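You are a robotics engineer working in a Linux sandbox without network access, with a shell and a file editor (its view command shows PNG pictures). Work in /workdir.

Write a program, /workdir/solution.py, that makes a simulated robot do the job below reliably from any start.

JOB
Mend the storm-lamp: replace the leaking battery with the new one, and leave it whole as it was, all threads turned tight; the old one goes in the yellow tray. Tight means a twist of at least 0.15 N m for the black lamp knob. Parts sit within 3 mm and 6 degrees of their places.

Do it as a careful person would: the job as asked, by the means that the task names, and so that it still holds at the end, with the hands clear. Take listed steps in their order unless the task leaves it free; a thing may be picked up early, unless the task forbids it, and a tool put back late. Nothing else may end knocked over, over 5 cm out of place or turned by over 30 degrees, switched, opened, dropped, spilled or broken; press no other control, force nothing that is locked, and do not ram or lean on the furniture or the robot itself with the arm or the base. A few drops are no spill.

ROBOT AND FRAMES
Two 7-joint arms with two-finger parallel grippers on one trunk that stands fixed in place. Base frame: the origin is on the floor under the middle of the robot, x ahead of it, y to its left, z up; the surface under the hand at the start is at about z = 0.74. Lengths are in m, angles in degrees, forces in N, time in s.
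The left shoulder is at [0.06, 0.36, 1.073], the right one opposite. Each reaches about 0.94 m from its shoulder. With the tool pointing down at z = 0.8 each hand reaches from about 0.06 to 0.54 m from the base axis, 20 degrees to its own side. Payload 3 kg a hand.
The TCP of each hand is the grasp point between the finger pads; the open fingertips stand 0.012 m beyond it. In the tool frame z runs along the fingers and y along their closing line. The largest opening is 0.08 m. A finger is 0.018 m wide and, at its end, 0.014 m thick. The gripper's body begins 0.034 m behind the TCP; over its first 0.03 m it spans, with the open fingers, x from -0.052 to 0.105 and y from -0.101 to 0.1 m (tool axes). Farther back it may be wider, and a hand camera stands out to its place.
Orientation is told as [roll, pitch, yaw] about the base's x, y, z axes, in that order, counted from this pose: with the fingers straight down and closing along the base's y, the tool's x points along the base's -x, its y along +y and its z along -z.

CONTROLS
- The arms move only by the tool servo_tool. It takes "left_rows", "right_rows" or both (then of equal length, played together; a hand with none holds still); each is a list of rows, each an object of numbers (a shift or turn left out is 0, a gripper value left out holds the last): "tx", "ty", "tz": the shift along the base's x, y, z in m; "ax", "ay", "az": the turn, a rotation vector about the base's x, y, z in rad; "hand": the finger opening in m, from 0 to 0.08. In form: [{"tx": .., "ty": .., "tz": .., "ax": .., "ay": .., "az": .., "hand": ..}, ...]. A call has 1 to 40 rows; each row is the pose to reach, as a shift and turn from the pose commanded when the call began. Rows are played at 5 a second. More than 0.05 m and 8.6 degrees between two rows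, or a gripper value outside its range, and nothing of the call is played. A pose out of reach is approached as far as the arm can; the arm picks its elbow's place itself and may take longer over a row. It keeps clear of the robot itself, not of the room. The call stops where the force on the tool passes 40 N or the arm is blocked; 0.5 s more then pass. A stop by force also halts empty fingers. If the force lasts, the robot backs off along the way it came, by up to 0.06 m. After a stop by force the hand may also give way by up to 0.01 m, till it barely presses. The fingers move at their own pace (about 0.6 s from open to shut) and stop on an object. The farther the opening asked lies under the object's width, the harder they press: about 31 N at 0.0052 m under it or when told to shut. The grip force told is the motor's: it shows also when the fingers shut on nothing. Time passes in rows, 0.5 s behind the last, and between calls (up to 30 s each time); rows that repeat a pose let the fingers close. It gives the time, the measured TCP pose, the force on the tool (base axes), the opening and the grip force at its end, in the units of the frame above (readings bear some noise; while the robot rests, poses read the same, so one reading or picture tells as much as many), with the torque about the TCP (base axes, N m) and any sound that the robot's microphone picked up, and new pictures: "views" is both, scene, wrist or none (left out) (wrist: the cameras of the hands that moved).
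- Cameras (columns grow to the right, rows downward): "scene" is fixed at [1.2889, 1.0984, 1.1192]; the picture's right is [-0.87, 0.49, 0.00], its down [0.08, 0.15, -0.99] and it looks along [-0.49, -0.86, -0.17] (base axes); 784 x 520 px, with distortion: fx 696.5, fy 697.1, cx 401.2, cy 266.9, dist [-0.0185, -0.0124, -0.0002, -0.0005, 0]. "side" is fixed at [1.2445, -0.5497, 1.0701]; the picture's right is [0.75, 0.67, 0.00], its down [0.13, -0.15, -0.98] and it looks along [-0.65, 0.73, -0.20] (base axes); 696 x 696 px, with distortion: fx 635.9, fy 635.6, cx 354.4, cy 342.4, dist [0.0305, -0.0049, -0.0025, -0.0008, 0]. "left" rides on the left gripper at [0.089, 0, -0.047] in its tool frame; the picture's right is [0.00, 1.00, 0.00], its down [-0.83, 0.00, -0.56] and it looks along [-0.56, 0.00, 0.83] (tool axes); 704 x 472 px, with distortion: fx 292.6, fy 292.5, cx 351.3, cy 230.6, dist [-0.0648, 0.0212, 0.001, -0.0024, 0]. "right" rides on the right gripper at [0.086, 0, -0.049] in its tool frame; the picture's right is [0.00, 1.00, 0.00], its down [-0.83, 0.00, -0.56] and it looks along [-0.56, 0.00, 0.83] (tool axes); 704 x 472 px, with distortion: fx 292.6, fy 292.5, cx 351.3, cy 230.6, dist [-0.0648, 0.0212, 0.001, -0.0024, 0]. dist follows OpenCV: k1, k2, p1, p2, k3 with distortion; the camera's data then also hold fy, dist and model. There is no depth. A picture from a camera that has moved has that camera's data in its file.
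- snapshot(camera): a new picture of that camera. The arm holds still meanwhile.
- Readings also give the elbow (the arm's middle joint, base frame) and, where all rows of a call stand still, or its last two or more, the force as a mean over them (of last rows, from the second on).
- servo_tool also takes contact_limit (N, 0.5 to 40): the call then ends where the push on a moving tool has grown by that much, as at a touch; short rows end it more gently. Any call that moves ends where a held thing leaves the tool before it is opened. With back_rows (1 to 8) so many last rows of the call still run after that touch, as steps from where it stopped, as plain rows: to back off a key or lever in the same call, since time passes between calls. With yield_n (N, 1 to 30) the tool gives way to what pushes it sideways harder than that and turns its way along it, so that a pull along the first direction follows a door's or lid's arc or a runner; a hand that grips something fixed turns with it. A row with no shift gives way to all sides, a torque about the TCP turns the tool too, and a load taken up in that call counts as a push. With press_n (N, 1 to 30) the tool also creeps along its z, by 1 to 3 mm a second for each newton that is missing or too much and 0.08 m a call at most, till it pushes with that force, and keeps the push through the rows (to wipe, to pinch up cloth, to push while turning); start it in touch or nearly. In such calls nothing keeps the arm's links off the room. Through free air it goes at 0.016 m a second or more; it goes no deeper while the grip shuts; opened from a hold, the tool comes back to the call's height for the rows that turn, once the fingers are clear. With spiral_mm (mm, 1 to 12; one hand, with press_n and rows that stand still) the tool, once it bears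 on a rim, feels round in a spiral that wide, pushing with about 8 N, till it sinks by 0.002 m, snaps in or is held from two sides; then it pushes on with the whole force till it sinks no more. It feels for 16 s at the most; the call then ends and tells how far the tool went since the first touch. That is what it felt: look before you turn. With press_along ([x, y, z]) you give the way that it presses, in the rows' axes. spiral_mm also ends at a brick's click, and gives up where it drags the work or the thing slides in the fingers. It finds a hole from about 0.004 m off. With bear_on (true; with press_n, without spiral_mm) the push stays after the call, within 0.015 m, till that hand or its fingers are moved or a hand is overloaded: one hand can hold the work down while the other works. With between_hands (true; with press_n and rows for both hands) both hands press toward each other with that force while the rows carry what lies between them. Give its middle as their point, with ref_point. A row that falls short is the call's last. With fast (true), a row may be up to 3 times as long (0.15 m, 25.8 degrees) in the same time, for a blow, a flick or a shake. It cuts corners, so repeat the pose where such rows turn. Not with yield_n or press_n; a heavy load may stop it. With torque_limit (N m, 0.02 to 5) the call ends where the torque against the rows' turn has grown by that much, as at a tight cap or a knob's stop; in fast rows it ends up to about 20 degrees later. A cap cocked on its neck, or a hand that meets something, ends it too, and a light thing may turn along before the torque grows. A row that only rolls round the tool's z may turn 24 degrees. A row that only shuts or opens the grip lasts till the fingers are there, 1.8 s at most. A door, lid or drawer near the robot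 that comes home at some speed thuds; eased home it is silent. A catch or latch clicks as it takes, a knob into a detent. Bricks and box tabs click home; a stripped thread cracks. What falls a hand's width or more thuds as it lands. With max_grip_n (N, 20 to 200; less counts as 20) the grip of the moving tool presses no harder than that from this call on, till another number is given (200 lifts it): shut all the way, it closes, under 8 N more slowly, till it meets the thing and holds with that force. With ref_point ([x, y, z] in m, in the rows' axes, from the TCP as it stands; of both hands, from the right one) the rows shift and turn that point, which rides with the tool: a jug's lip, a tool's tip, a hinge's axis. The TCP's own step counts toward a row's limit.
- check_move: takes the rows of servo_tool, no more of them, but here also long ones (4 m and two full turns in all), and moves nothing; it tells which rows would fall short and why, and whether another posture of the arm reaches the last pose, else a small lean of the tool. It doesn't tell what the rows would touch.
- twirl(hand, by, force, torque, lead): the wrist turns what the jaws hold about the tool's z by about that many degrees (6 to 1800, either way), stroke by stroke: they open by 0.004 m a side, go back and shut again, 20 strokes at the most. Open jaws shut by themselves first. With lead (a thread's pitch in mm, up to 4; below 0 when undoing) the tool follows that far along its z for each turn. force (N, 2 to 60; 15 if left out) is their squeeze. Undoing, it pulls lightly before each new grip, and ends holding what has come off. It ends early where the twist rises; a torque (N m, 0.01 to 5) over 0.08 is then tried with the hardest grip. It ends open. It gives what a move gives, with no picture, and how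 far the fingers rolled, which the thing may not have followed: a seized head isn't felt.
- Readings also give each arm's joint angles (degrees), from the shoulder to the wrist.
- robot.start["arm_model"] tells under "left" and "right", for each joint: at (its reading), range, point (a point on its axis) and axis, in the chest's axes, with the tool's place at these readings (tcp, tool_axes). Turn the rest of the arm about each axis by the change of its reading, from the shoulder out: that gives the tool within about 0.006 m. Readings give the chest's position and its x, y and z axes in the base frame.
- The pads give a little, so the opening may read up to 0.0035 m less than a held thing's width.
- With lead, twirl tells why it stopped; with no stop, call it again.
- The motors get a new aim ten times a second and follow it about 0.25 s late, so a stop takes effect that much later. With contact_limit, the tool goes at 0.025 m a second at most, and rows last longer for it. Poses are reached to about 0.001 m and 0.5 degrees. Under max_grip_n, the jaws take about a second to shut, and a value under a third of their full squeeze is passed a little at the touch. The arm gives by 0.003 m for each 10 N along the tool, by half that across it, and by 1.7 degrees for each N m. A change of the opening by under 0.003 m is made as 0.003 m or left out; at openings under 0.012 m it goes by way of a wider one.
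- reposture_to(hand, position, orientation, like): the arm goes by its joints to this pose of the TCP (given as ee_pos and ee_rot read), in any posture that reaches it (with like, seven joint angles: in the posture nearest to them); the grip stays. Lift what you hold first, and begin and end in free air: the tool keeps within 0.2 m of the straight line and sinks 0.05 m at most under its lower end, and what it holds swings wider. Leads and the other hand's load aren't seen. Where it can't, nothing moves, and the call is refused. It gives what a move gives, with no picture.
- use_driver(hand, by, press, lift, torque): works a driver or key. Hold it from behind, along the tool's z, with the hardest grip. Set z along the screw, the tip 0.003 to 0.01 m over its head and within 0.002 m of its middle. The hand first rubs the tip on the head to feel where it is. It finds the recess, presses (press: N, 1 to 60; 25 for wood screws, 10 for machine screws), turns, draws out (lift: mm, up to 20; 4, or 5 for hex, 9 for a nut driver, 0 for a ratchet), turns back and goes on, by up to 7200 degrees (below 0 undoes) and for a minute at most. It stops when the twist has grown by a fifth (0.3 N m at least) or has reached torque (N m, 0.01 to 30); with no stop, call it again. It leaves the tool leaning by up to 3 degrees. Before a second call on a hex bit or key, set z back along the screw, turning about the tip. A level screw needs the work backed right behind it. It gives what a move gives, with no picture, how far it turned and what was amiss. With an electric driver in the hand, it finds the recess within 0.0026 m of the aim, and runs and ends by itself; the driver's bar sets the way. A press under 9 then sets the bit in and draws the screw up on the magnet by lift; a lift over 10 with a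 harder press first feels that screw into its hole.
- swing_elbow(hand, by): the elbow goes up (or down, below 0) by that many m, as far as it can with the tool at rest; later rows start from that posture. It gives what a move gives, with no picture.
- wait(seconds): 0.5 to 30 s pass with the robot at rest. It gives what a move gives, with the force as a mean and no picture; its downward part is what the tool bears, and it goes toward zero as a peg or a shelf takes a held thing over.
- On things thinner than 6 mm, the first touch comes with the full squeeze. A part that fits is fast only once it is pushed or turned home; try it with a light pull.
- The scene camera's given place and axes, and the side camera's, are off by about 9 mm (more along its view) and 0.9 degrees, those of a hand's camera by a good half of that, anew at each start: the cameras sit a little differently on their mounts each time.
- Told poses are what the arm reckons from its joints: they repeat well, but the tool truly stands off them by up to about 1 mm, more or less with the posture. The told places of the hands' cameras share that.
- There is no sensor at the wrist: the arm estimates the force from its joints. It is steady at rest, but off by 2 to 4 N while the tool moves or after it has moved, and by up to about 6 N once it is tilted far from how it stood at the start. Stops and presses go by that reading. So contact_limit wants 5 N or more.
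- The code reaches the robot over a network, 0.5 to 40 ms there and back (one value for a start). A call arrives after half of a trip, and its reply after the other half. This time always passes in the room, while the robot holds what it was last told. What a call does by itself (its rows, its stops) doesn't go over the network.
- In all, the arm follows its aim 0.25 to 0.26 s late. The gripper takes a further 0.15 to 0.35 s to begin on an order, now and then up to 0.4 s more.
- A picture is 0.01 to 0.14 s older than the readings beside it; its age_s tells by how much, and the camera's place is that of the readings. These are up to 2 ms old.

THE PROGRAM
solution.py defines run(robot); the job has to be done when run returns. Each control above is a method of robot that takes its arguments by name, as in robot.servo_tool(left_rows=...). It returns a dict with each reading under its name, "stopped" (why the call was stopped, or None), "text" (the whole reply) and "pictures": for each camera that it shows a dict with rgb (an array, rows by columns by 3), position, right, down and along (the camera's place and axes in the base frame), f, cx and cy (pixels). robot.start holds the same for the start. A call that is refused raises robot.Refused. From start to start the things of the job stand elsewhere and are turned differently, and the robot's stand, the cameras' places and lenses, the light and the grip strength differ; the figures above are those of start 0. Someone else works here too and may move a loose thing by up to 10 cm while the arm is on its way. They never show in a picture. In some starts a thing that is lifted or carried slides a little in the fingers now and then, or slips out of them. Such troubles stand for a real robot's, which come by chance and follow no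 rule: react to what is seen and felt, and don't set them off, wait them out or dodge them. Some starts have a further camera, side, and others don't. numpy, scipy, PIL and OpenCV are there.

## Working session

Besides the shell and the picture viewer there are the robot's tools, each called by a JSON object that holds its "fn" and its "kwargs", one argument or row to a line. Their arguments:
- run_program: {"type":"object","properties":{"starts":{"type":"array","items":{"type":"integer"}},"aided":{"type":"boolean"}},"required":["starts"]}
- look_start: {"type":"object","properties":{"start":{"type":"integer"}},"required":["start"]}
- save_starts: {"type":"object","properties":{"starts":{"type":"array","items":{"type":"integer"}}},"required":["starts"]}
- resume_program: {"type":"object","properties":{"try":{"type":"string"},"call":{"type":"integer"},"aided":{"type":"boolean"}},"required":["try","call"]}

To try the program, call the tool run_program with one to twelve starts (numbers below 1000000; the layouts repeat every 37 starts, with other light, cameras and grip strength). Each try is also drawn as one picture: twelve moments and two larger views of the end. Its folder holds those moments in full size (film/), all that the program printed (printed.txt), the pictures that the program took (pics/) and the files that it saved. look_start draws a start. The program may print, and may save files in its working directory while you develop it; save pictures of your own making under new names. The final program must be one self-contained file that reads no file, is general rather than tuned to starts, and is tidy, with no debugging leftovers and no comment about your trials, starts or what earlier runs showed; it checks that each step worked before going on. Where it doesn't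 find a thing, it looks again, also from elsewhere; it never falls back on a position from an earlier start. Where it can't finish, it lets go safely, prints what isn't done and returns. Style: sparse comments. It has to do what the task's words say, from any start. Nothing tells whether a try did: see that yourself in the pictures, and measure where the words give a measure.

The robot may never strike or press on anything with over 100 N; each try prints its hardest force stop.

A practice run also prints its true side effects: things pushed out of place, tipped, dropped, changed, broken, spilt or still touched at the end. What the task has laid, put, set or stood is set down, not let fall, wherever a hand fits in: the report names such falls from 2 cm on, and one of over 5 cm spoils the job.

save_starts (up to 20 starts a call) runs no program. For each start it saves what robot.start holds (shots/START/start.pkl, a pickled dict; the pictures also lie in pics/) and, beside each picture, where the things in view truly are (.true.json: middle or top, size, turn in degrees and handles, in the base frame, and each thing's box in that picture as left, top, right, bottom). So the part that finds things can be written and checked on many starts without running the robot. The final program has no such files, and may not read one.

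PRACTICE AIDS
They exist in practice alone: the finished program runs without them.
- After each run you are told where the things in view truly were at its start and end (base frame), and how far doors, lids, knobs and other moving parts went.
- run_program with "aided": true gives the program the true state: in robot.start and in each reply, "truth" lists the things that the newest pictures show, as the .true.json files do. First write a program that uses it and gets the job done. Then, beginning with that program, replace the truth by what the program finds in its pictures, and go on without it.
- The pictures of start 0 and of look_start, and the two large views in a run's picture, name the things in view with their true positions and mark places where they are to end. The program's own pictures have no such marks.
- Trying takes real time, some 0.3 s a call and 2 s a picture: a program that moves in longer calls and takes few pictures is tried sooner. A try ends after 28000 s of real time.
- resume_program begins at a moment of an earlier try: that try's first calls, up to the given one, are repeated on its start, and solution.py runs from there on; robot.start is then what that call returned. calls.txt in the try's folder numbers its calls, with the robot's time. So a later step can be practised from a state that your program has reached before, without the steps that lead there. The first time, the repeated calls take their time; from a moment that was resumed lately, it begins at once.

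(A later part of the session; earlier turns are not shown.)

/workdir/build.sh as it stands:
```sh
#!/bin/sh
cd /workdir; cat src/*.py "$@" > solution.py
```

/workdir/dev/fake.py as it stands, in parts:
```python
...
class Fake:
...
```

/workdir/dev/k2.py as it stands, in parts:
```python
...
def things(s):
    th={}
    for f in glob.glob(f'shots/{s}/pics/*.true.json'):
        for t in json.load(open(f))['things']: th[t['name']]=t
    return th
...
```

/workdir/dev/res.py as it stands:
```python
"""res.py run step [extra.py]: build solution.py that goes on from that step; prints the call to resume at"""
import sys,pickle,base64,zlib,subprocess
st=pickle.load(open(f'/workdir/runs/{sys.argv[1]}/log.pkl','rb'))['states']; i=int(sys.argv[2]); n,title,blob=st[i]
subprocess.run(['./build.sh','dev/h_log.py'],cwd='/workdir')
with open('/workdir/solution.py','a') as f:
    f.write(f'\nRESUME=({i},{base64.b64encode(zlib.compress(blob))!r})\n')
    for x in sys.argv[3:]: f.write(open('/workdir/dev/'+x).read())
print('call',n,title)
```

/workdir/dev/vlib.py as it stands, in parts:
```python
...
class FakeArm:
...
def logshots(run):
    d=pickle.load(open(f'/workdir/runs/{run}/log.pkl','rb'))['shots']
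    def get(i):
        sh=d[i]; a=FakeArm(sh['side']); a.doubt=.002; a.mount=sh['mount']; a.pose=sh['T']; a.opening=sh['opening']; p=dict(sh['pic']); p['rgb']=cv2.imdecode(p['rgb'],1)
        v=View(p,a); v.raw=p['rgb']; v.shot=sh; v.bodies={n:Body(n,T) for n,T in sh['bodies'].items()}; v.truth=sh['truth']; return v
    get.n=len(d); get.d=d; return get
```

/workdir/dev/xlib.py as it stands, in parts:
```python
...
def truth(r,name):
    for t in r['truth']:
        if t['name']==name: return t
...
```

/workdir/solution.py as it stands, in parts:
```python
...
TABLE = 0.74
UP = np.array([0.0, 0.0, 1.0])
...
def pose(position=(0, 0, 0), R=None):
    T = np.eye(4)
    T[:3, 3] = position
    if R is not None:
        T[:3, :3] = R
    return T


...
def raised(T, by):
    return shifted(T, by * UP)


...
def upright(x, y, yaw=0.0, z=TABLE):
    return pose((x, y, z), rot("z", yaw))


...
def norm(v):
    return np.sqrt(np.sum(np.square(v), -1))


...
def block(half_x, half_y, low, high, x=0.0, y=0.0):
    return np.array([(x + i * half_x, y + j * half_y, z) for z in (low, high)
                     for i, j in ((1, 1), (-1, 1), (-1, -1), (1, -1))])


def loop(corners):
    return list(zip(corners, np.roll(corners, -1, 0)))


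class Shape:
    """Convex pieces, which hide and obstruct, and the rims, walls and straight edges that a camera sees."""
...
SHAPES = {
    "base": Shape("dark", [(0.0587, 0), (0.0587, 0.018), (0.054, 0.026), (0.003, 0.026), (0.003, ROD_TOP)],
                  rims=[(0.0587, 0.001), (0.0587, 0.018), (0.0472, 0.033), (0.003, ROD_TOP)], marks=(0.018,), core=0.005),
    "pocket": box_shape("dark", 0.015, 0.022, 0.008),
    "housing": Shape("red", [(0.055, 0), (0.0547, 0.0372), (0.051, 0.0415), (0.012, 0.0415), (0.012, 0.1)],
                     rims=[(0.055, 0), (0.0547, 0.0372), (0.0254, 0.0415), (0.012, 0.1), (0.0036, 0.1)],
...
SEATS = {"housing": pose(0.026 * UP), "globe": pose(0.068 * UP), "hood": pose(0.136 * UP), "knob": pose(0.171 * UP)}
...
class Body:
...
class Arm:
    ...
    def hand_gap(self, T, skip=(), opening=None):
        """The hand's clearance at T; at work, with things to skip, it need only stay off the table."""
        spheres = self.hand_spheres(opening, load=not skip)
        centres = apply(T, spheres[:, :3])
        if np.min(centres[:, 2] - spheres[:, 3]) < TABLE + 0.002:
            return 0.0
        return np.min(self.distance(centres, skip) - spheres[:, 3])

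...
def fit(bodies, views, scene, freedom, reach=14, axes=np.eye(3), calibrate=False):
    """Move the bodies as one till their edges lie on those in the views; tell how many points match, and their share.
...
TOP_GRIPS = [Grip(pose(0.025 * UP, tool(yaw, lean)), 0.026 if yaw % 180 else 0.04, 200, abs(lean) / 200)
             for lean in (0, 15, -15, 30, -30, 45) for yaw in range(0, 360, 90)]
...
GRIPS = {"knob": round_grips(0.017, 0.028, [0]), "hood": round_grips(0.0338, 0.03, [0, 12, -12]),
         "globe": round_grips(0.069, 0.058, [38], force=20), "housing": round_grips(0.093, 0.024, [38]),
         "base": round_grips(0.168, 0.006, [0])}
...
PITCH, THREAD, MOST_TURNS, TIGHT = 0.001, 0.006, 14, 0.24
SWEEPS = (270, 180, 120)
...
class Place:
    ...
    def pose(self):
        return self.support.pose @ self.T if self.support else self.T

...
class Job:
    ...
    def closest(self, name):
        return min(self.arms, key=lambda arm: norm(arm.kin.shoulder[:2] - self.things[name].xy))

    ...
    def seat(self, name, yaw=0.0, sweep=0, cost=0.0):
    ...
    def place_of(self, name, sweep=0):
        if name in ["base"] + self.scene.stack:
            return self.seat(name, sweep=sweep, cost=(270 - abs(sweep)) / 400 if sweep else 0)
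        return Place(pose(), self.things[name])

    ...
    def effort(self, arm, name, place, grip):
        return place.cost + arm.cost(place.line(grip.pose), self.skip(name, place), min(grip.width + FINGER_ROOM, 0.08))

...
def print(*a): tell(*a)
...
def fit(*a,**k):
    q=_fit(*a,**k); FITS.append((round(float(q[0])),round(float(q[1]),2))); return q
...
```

{"fn": "run_program", "kwargs": {
  "starts": [44,52,55,65],
  "aided": true
}}

```text
start 44: the program ran to its end; ended at 730 s after 454 calls; force stops 0; side effects: sl hood was dropped, not set down; picture: runs/035_start44/film.png
truly, at the start (base frame, m): storm lamp base middle [0.691, -0.135, 0.831], turned -57.0 degrees; new battery middle [0.818, -0.344, 0.757], turned 2.0 degrees; red lamp housing middle [0.691, -0.135, 0.816], turned -57.0 degrees; frosted lamp globe middle [0.691, -0.135, 0.845], turned -57.0 degrees; red lamp hood middle [0.691, -0.135, 0.893], turned -57.0 degrees; black lamp knob middle [0.691, -0.135, 0.923], turned -57.0 degrees; scrap top [0.759, 0.115, 0.744], turned -100.0 degrees; yellow tray middle [0.759, 0.115, 0.751], turned -100.0 degrees
truly, at the end (base frame, m): storm lamp base middle [0.692, -0.134, 0.831], turned -54.0 degrees; new battery middle [0.818, -0.344, 0.757], turned 2.0 degrees; red lamp housing middle [0.692, -0.134, 0.816], turned -54.0 degrees; frosted lamp globe middle [0.691, -0.134, 0.845], turned -42.0 degrees; red lamp hood middle [0.618, -0.349, 0.757], turned -55.0 degrees; black lamp knob middle [0.626, -0.049, 0.752], turned -149.0 degrees; scrap top [0.759, 0.115, 0.744], turned -100.0 degrees
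[275 412s] hood [(0.19, 0, 8, 0.74), (0.12, 0, 13, 0.74), (0.19, 0, 15, 0.74), (0.26, 0, 19, 0.74), (0.06, 0, 13, 0.74), (0.19, 0, 14, 0.74), (0.12, 0, 14, 0.74)]
[317 522s] housing ['the housing could not be gripped']
[401 654s] globe [(0.19, 0, 2, 0.808), (0.12, 0, 0, 0.808), (0.19, 0, 0, 0.808), (0.26, 0, 1, 0.808), (0.06, 0, 0, 0.808), (0.19, 0, 0, 0.808), (0.12, 0, 1, 0.808)]
[450 722s] knob [(0.19, 0, 13, 0.74), (0.12, 0, 13, 0.74), (0.19, 0, 12, 0.74), (0.26, 0, 6, 0.74), "the right arm can't move the knob where it has to go"]
[454 730s] end cpu 31

start 52: the program ran to its end; ended at 794 s after 474 calls; force stops 0; side effects: sl hood was dropped, not set down; picture: runs/035_start52/film.png
truly, at the start (base frame, m): storm lamp base middle [0.736, -0.083, 0.831], turned -76.0 degrees; new battery middle [0.818, -0.218, 0.757], turned 35.0 degrees; red lamp housing middle [0.736, -0.083, 0.816], turned -76.0 degrees; frosted lamp globe middle [0.736, -0.083, 0.845], turned -76.0 degrees; red lamp hood middle [0.736, -0.083, 0.893], turned -76.0 degrees; black lamp knob middle [0.736, -0.083, 0.923], turned -76.0 degrees; scrap top [0.755, 0.32, 0.744], turned -107.0 degrees; battery board middle [0.693, -0.291, 0.744], turned -53.0 degrees
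truly, at the end (base frame, m): storm lamp base middle [0.737, -0.082, 0.831], turned -75.0 degrees; new battery middle [0.818, -0.218, 0.757], turned 35.0 degrees; red lamp housing middle [0.737, -0.083, 0.816], turned -75.0 degrees; frosted lamp globe middle [0.736, -0.095, 0.849], turned -58.0 degrees; red lamp hood middle [0.531, -0.297, 0.757], turned -44.0 degrees; black lamp knob middle [0.6, -0.015, 0.752], turned 104.0 degrees; scrap top [0.755, 0.32, 0.744], turned -107.0 degrees
[274 416s] hood [(0.19, 0, 12, 0.74), (0.12, 0, 18, 0.74), (0.19, 0, 24, 0.74), (0.26, 0, 9, 0.74), (0.06, 0, 6, 0.74), (0.19, 1, 43, 0.739), (0.12, 0, 91, 0.74)]
[317 531s] housing ['the housing could not be gripped']
[430 734s] globe [(0.19, 0, 3, 0.808), (0.12, 7, 12, 0.807), (0.19, 8, 2, 0.807), (0.26, 7, 20, 0.807), (0.06, 0, 11, 0.808), (0.19, 7, 7, 0.807), (0.12, 8, 3, 0.806)]
[470 787s] knob [(0.19, 0, 17, 0.74), (0.12, 0, 12, 0.74), (0.19, 180, 40, 0.74)]
[474 794s] end cpu 33

start 55: the program ran to its end; ended at 666 s after 405 calls; force stops 0; side effects: sl hood was dropped, not set down; picture: runs/035_start55/film.png
truly, at the start (base frame, m): storm lamp base middle [0.686, -0.114, 0.831], turned -126.0 degrees; new battery middle [0.728, -0.36, 0.762], turned 5.0 degrees; red lamp housing middle [0.686, -0.114, 0.816], turned -126.0 degrees; frosted lamp globe middle [0.686, -0.114, 0.845], turned -126.0 degrees; red lamp hood middle [0.686, -0.114, 0.893], turned -126.0 degrees; black lamp knob middle [0.686, -0.114, 0.923], turned -126.0 degrees; scrap top [0.738, 0.106, 0.744], turned -84.0 degrees; yellow tray middle [0.738, 0.106, 0.751], turned -84.0 degrees; small orange t-shirt middle [0.962, 0.196, 0.773], its own corners (two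 of the hem, then the upper outer ends) [[0.897, 0.19, 0.741], [0.945, 0.193, 0.741], [0.995, 0.096, 0.741], [0.908, 0.269, 0.741]], the middle of its top edge [1.042, 0.183, 0.742], 19% lying open
truly, at the end (base frame, m): storm lamp base middle [0.688, -0.112, 0.831], turned -121.0 degrees; new battery middle [0.728, -0.36, 0.762], turned 5.0 degrees; red lamp housing middle [0.687, -0.112, 0.816], turned -119.0 degrees; frosted lamp globe middle [0.684, -0.122, 0.849], turned -135.0 degrees; red lamp hood middle [0.588, -0.519, 0.757], turned 114.0 degrees; black lamp knob middle [0.477, -0.093, 0.752], turned -48.0 degrees; scrap top [0.738, 0.106, 0.744], turned -84.0 degrees
[262 392s] hood [(0.19, 0, 16, 0.74), (0.12, 0, 18, 0.74), (0.19, 0, 2, 0.74), (0.26, 0, 19, 0.74), (0.06, 0, 37, 0.74), (0.19, 180, 171, 0.74)]
[304 504s] housing ['the housing could not be gripped']
[389 642s] globe [(0.19, 0, 1, 0.808), (0.12, 0, 0, 0.808), (0.19, 0, 0, 0.808), (0.26, 7, 10, 0.807), (0.06, 0, 9, 0.808), (0.19, 7, 9, 0.807), (0.12, 8, 20, 0.807)]
[402 660s] knob [(0.19, 180, 51, 0.74)]
[405 666s] end cpu 30

start 65: the program ran to its end; ended at 665 s after 373 calls; force stops 0; side effects: sl hood was dropped, not set down; picture: runs/035_start65/film.png
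truly, at the start (base frame, m): storm lamp base middle [0.715, -0.117, 0.831], turned -60.0 degrees; new battery middle [0.833, -0.376, 0.757], turned -158.0 degrees; red lamp housing middle [0.715, -0.117, 0.816], turned -60.0 degrees; frosted lamp globe middle [0.715, -0.117, 0.845], turned -60.0 degrees; red lamp hood middle [0.715, -0.117, 0.893], turned -60.0 degrees; black lamp knob middle [0.715, -0.117, 0.923], turned -60.0 degrees; scrap top [0.698, 0.224, 0.744], turned -74.0 degrees; yellow tray middle [0.698, 0.224, 0.751], turned -74.0 degrees; battery board middle [0.694, -0.345, 0.744], turned -105.0 degrees
truly, at the end (base frame, m): storm lamp base middle [0.715, -0.115, 0.831], turned -57.0 degrees; new battery middle [0.833, -0.376, 0.757], turned -158.0 degrees; red lamp housing middle [0.715, -0.115, 0.816], turned -57.0 degrees; frosted lamp globe middle [0.713, -0.123, 0.849], turned -57.0 degrees; red lamp hood middle [0.533, -0.197, 0.763], turned -57.0 degrees; black lamp knob middle [0.583, -0.22, 0.752], turned -102.0 degrees; scrap top [0.698, 0.224, 0.744], turned -74.0 degrees
[272 432s] hood [(0.19, 0, 8, 0.74), (0.12, 0, 11, 0.74), (0.19, 0, 6, 0.74), (0.26, 0, 12, 0.74), (0.06, 0, 5, 0.74), (0.19, 0, 16, 0.74), (0.12, 16, 14, 0.729)]
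[314 544s] housing ['the housing could not be gripped']
[370 660s] globe [(0.19, 8, 11, 0.806), 'the globe could not be gripped']
[370 660s] knob ["the right arm can't move the knob where it has to go"]
[373 666s] end cpu 30
```

```bash
cd /workdir/dev
cat > t1.py <<'E'
from fake import *
def job_from(run,i=-1):
    g=logshots(run); sh=g.d[i]; j=Job(Fake(0)); j.things.update({n:Body(n,T) for n,T in sh['bodies'].items()}); j.scene.stack=sh['stack']; j.scene.floor=TABLE; j.near=j.closest('base'); return j
j=job_from('034_start62'); a=j.near
print([round(float(j.effort(a,'knob',j.place_of('knob'),g)),2) for g in GRIPS['knob']])
print([round(float(a.hand_gap(j.things['knob'].pose@g.pose,['table','knob'],.05)),3) for g in GRIPS['knob']])
j.scene.seats['knob']=raised(SEATS['knob'],THREAD)
for sw in SWEEPS: print([round(float(j.effort(a,'knob',j.seat('knob',y,-sw),GRIPS['knob'][0])),2) for y in range(0,360,15)])
j=job_from('034_start42'); a=j.near
print([round(float(j.effort(a,'new battery',j.place_of('new battery'),g)),2) for g in TOP_GRIPS])
# tray size
from scipy.optimize import minimize
V=[]
for run in ('034_start38','034_start40','034_start41','034_start42','034_start43','034_start48','034_start49','034_start56','034_start62'):
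    g=logshots(run)
    for i,sh in enumerate(g.d):
        t=sh['truth'].get('tray')
        if t and i>12 and norm(sh['T'][:2,3]-t['centre'][:2])<.05: V.append(g(i))
V=V[::2]; print(len(V))
def sc(hx,hy,z):
    c=block(hx,hy,0,z)[4:]; s=Shape('yellow',pieces=[block(hx,hy,0,0.0001)],edges=[(z*UP,[(a+.15*(b-a),a+.85*(b-a)) for a,b in loop(c)])]); SHAPES['x']=s; tot=[]
    for v in V:
        t=v.truth['tray']; b=Body('x',upright(*t['centre'][:2],t['yaw'])); tot.append(fit([b],[v],[v.bodies['old battery']],(.002,.002,0,0,0,1),3)[1])
    return np.mean(tot)
for z in (.022,.002):
  for d in (0,.001,.002,.003,.004,.005): print(z,d,round(sc(.06-d,.045-d,z),2),end=' | ')
  print()
E
python t1.py
```

```text
[inf, inf, inf, inf, inf, 0.34, inf, inf, inf, inf, inf, 0.49, 0.24, 0.27, 0.61, inf, inf, 0.62, inf, inf, inf, inf, inf, 0.61]
[0.002, -0.004, -0.014, -0.005, -0.002, 0.014, -0.004, -0.016, -0.018, -0.018, -0.008, 0.01, 0.019, 0.018, 0.007, 0.001, 0.001, 0.006, -0.004, -0.016, -0.018, -0.018, -0.008, 0.01]
[inf, inf, inf, inf, inf, inf, inf, inf, inf, inf, inf, inf, inf, inf, inf, inf, inf, inf, inf, inf, inf, inf, inf, inf]
[inf, inf, inf, inf, inf, inf, inf, inf, inf, inf, inf, inf, inf, inf, inf, inf, inf, inf, inf, inf, inf, inf, inf, inf]
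[inf, inf, inf, inf, inf, inf, inf, inf, inf, inf, inf, inf, inf, inf, inf, inf, inf, inf, inf, inf, inf, inf, inf, inf]
[inf, inf, inf, inf, inf, inf, 0.72, inf, 0.72, inf, inf, inf, inf, 0.67, inf, inf, inf, inf, inf, 0.57, inf, 0.54, inf, inf]
16
0.022 0 0.57 | 0.022 0.001 0.65 | 0.022 0.002 0.64 | 0.022 0.003 0.64 | 0.022 0.004 0.48 | 0.022 0.005 0.34 | 
0.002 0 0.43 | 0.002 0.001 0.47 | 0.002 0.002 0.45 | 0.002 0.003 0.39 | 0.002 0.004 0.42 | 0.002 0.005 0.44 | 
```

```bash
cd /workdir && wc -l src/*.py dev/*.py && cat src/10_geometry.py src/20_model.py
```

```text
   125 src/10_geometry.py
   165 src/20_model.py
   344 src/30_arm.py
   247 src/40_vision.py
   194 src/50_scene.py
   411 src/60_job.py
    18 dev/armov.py
    71 dev/ba.py
    12 dev/cams.py
     5 dev/cu.py
    19 dev/d1.py
    16 dev/db.py
    31 dev/e.py
    14 dev/e1.py
    38 dev/e10.py
    22 dev/e11.py
    20 dev/e12.py
    18 dev/e13.py
    28 dev/e14.py
    12 dev/e15.py
    17 dev/e16.py
     8 dev/e17.py
    11 dev/e2.py
    23 dev/e3.py
    15 dev/e4.py
    31 dev/e5.py
    24 dev/e6.py
    21 dev/e7.py
    19 dev/e8.py
    15 dev/e9.py
     5 dev/ed.py
    20 dev/f1.py
    68 dev/fake.py
   123 dev/h_log.py
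    31 dev/h_survey.py
    11 dev/k1.py
    34 dev/k2.py
    19 dev/k3.py
    19 dev/k4.py
    56 dev/kin.py
    15 dev/leaf.py
    11 dev/lf2.py
    13 dev/mont.py
     7 dev/p2.py
    10 dev/p_state.py
    11 dev/pm.py
     8 dev/res.py
     9 dev/sm.py
    16 dev/summ.py
    27 dev/t1.py
    11 dev/tx.py
    14 dev/v1.py
    17 dev/v2.py
    25 dev/v3.py
    14 dev/v4.py
    28 dev/v5.py
    16 dev/v6.py
     8 dev/v7.py
    50 dev/vlib.py
    23 dev/x_drop.py
    46 dev/xlib.py
  2759 total
"""Mend the storm-lamp: strip it, swap the battery, rebuild it and tighten the knob."""
import itertools
from collections import namedtuple

import cv2
import numpy as np
from scipy import ndimage
from scipy.spatial import ConvexHull
from scipy.spatial.transform import Rotation

TABLE = 0.74
UP = np.array([0.0, 0.0, 1.0])
DOWN = np.diag([-1.0, 1.0, -1.0])


class Trouble(Exception):
    """A step could not be done."""


class Dropped(Trouble):
    def __init__(self, arm, body):
        super().__init__(f"the {body.name} slipped out of the fingers")
        self.arm, self.body = arm, body


# ---------------------------------------------------------------- geometry

def rot(axis, degrees):
    angle = np.radians(np.asarray(degrees, float))
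    i, j = {"x": (1, 2), "y": (2, 0), "z": (0, 1)}[axis]
    R = np.zeros(angle.shape + (3, 3))
    R[..., 3 - i - j, 3 - i - j] = 1
    R[..., i, i] = R[..., j, j] = np.cos(angle)
    R[..., j, i] = np.sin(angle)
    R[..., i, j] = -np.sin(angle)
    return R


def rotvec(R):
    return Rotation.from_matrix(R).as_rotvec()


def rotmat(vector):
    return Rotation.from_rotvec(vector).as_matrix()


def pose(position=(0, 0, 0), R=None):
    T = np.eye(4)
    T[:3, 3] = position
    if R is not None:
        T[:3, :3] = R
    return T


def inverse(T):
    return np.linalg.inv(T)


def apply(T, points):
    return points @ T[:3, :3].T + T[:3, 3]


def shifted(T, by):
    return pose(T[:3, 3] + by, T[:3, :3])


def raised(T, by):
    return shifted(T, by * UP)


def turned(T, degrees):
    return pose(T[:3, 3], rot("z", degrees) @ T[:3, :3])


def upright(x, y, yaw=0.0, z=TABLE):
    return pose((x, y, z), rot("z", yaw))


def tool(yaw, lean=0.0):
    """Tool orientation; with a positive lean the camera is on the hand's upper side."""
    return rot("z", yaw) @ rot("y", lean) @ DOWN


def heading(T):
    return np.degrees(np.arctan2(-T[0, 1], T[1, 1]))


def tilt(T):
    return np.degrees(np.arccos(np.clip(T[2, 2], -1, 1)))


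def wrap(degrees):
    return (degrees + 180) % 360 - 180


def norm(v):
    return np.sqrt(np.sum(np.square(v), -1))


def unit(v):
    return v / np.maximum(norm(v), 1e-12)[..., None]


def apart(A, B):
    return norm(A[:3, 3] - B[:3, 3])


def between(A, B, step, degrees, turn=None):
    """Poses from A (left out) to B; turn chooses the way round about the vertical."""
    if turn is None:
        turn = wrap(heading(B) - heading(A))
    swing = rotvec(rot("z", -turn) @ B[:3, :3] @ A[:3, :3].T)
    count = int(np.ceil(max(apart(A, B) / step, (abs(turn) + np.degrees(norm(swing))) / degrees, 1e-9)))
    return [pose(A[:3, 3] + t * (B[:3, 3] - A[:3, 3]), rot("z", t * turn) @ rotmat(t * swing) @ A[:3, :3])
            for t in np.arange(1, count + 1) / count]


def circle(count):
    angle = np.arange(count) * 2 * np.pi / count
    return np.stack([np.cos(angle), np.sin(angle), 0 * angle], -1)


def extrude(across, along):
    return np.hypot(np.maximum(across, 0), np.maximum(along, 0)) + np.minimum(np.maximum(across, along), 0)


# ---------------------------------------------------------------- the things on the table
# Each shape has its origin in the middle of its foot.

def block(half_x, half_y, low, high, x=0.0, y=0.0):
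    return np.array([(x + i * half_x, y + j * half_y, z) for z in (low, high)
                     for i, j in ((1, 1), (-1, 1), (-1, -1), (1, -1))])


def loop(corners):
    return list(zip(corners, np.roll(corners, -1, 0)))


class Shape:
    """Convex pieces, which hide and obstruct, and the rims, walls and straight edges that a camera sees."""

    def __init__(self, colour, profile=(), rims=(), pieces=(), edges=(), marks=(), core=0.0, spots=()):
        self.colour, self.core = colour, core
        self.rims, self.edges, self.marks, self.spots = rims, edges, marks, spots
        self.drums = [(max(r0, r1), z0, z1) for (r0, z0), (r1, z1) in zip(profile, profile[1:]) if z1 > z0]
        self.walls = [(a, b) for a, b in zip(profile, profile[1:]) if abs(b[0] - a[0]) < 0.3 * (b[1] - a[1])]
        self.boxes = [(p.min(0), p.max(0)) for p in pieces]
        cones = [np.vstack([circle(24) * r0 + z0 * UP, circle(24) * r1 + z1 * UP])
                 for (r0, z0), (r1, z1) in zip(profile, profile[1:]) if z1 > z0]
        self.planes = [np.unique(ConvexHull(p).equations.round(6), axis=0) for p in cones + list(pieces)]
        skin = [circle(int(5 + 240 * r * k)) * r * k + z * UP for r, low, high in self.drums for k in (1, 0.5)
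                for z in np.linspace(low, high, 2 + int((high - low) / 0.04))[:1 if k < 1 else None]]
        skin += [np.array(list(itertools.product(*np.linspace(low, high, 3).T))) for low, high in self.boxes]
        self.skin = np.vstack(skin)
        self.radius, self.height = norm(self.skin[:, :2]).max(), self.skin[:, 2].max()

    def distance(self, p):
        found = [extrude(np.hypot(p[..., 0], p[..., 1]) - r, abs(p[..., 2] - (low + high) / 2) - (high - low) / 2)
                 for r, low, high in self.drums]
        for low, high in self.boxes:
            out = np.abs(p - (low + high) / 2) - (high - low) / 2
            found.append(extrude(extrude(out[..., 0], out[..., 1]), out[..., 2]))
        return np.min(found, 0)

    def outline(self, eye, spacing):
        """Points on the edges as seen from the eye, each with its direction and a point inside the edge."""
        found = []
        for r, z in self.rims:
            ring = circle(int(np.clip(2 * np.pi * r / spacing, 10, 90)))
            found.append((ring * r + z * UP, np.cross(UP, ring), 0 * ring + z * UP))
        lines = [(a, b, inner) for inner, edges in self.edges for a, b in edges]
        for (r0, z0), (r1, z1) in self.walls:
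            graze = (r0 + (r1 - r0) * (eye[2] - z0) / (z1 - z0)) / (norm(eye[:2]) + 1e-9)
            for side in (1, -1) if abs(graze) < 0.8 else ():
                out = rot("z", np.degrees(np.arctan2(eye[1], eye[0]) + side * np.arccos(graze)))[:, 0]
                lines.append((r0 * out + z0 * UP, r1 * out + z1 * UP, (z0 + z1) / 2 * UP))
        for a, b, inner in lines:
            seen = norm(np.cross(b - a, unit(eye - (a + b) / 2)))
            if seen > 0.25 * norm(b - a):
                count = int(np.clip(seen / spacing, 1, 30))
                points = a + (0.08 + 0.84 * (np.arange(count)[:, None] + 0.5) / count) * (b - a)
                found.append((points, 0 * points + unit(b - a), 0 * points + inner))
        return [np.vstack(column) for column in zip(*found)]


class Leaflet(Shape):
    HALF_WIDTH = 0.21
    SECTION = np.array([(-0.0965, 0), (0.0965, 0), (0.056, 0.265)])
    RED_PRINT = [(-0.154, 0.04), (0.054, 0.04), (0.13, 0.04), (0.184, 0.04), (-0.051, 0.018), (-0.154, 0.097),
                 (0.054, 0.097), (0.157, 0.097), (0.054, 0.19), (0.157, 0.175)]

    def __init__(self):
        corners = np.array([(x, y, z) for x in (self.HALF_WIDTH, -self.HALF_WIDTH) for y, z in self.SECTION])
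        face = corners[[0, 2, 5, 3]]
        foot, slope = self.SECTION[0], unit(self.SECTION[2] - self.SECTION[0])
        disc = np.array([(0.157 + x, *(foot + (0.065 + y) * slope)) for x, y, _ in 0.047 * circle(16)])
        super().__init__(None, pieces=[corners], edges=[(face.mean(0), loop(face)), (disc.mean(0), loop(disc))],
                         marks=(0, 0.265), spots=[(x, *(foot + up * slope)) for x, up in self.RED_PRINT])

    def distance(self, p):
        edges, inside = [], True
        for a, b in loop(self.SECTION):
            e, d = b - a, p[..., 1:] - a
            edges.append(norm(d - np.clip(d @ e / (e @ e), 0, 1)[..., None] * e))
            inside = inside & (e[0] * d[..., 1] > e[1] * d[..., 0])
        return extrude(np.where(inside, -1, 1) * np.min(edges, 0), abs(p[..., 0]) - self.HALF_WIDTH)


def box_shape(colour, half_x, half_y, height):
    c = block(half_x, half_y, 0, height)
    return Shape(colour, pieces=[c], edges=[(c.mean(0), loop(c[:4]) + loop(c[4:]) + list(zip(c[:4], c[4:])))],
                 marks=(height,))


def tray_shape(half_x, half_y, height):
    walls = [block(0.002, half_y, 0, height, x=side * (half_x - 0.002)) for side in (1, -1)]
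    walls += [block(half_x, 0.002, 0, height, y=side * (half_y - 0.002)) for side in (1, -1)]
    return Shape("yellow", pieces=walls + [block(half_x, half_y, 0, TRAY_FLOOR)],
                 edges=[(height * UP, loop(block(half_x, half_y, 0, height)[4:]))], marks=(height,))


ROD_TOP = 0.182
TRAY_FLOOR = 0.004
SHAPES = {
    "base": Shape("dark", [(0.0587, 0), (0.0587, 0.018), (0.054, 0.026), (0.003, 0.026), (0.003, ROD_TOP)],
                  rims=[(0.0587, 0.001), (0.0587, 0.018), (0.0472, 0.033), (0.003, ROD_TOP)], marks=(0.018,), core=0.005),
    "pocket": box_shape("dark", 0.015, 0.022, 0.008),
    "housing": Shape("red", [(0.055, 0), (0.0547, 0.0372), (0.051, 0.0415), (0.012, 0.0415), (0.012, 0.1)],
                     rims=[(0.055, 0), (0.0547, 0.0372), (0.0254, 0.0415), (0.012, 0.1), (0.0036, 0.1)],
                     marks=(0.0372,), core=0.027),
    "globe": Shape(None, [(0.029, 0), (0.029, 0.075)],
                   rims=[(0.029, 0), (0.0275, 0), (0.029, 0.075), (0.0275, 0.075)], marks=(0, 0.075)),
    "hood": Shape("red", [(0.025, 0), (0.025, 0.007), (0.047, 0.007), (0.047, 0.0093), (0.0149, 0.02), (0.0149, 0.0346)],
                  rims=[(0.047, 0.0093), (0.0149, 0.0346), (0.0034, 0.0346)], marks=(0.0093,), core=0.005),
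    "knob": Shape("dark", [(0.009, 0), (0.009, 0.0125), (0.0138, 0.0125), (0.0138, 0.0224), (0.004, 0.025)],
                  rims=[(0.009, 0), (0.0138, 0.0125), (0.0138, 0.0224)], marks=(0.0125, 0.0224)),
    "old battery": box_shape(None, 0.013, 0.02, 0.034),
    "new battery": box_shape("blue", 0.013, 0.02, 0.034),
    "board": box_shape("wood", 0.06, 0.04, 0.008),
    "tray": tray_shape(0.06, 0.045, 0.022),
    "leaflet": Leaflet(),
}
# Where each part sits in the whole lamp, from the foot of the base.
SEATS = {"housing": pose(0.026 * UP), "globe": pose(0.068 * UP), "hood": pose(0.136 * UP), "knob": pose(0.171 * UP)}
POCKET = pose((0.024, 0, 0.026))


class Body:
    def __init__(self, name, T):
        self.name, self.pose, self.shape = name, T, SHAPES[name]

    @property
    def xy(self):
        return self.pose[:2, 3].copy()

    def local(self, points):
        return (points - self.pose[:3, 3]) @ self.pose[:3, :3]

    def distance(self, points):
        return self.shape.distance(self.local(points))


def blocked(planes, points, eye, margin):
    """Which points a convex piece, grown by the margin, hides from the eye."""
    at = points @ planes[:, :3].T + planes[:, 3] - margin
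    rate = (eye - points) @ planes[:, :3].T
    t = -at / np.where(abs(rate) < 1e-12, 1e-12, rate)
    return np.where(rate < 0, t, 0).max(-1, initial=0) < np.where(rate >= 0, t, 1).min(-1, initial=1)


class World:
    """The known things, and maps of the table: how much bare room each cell has, and how far other heaps are."""
    LOW, HIGH, CELL = np.array([0.2, -0.8]), np.array([1.1, 0.8]), 0.01

    def __init__(self):
        self.bodies = {}
        self.floor = TABLE + 0.29
        self.room = self.heaps = None

    def others(self, *names):
        return [body for body in self.bodies.values() if body.name not in names]

    def distance(self, points, skip=()):
        """Distance from the points to the nearest obstacle that is not named in skip."""
        found = [body.distance(points) for body in self.others(*skip)]
        found.append(np.full(points.shape[:-1], 1.0) if "table" in skip else points[..., 2] - self.floor)
        if self.heaps is not None:
            cells = np.moveaxis(points - np.r_[self.LOW, TABLE], -1, 0) / self.CELL
            found.append(ndimage.map_coordinates(self.heaps, cells, order=1, cval=1.0))
        return np.min(found, 0)
```

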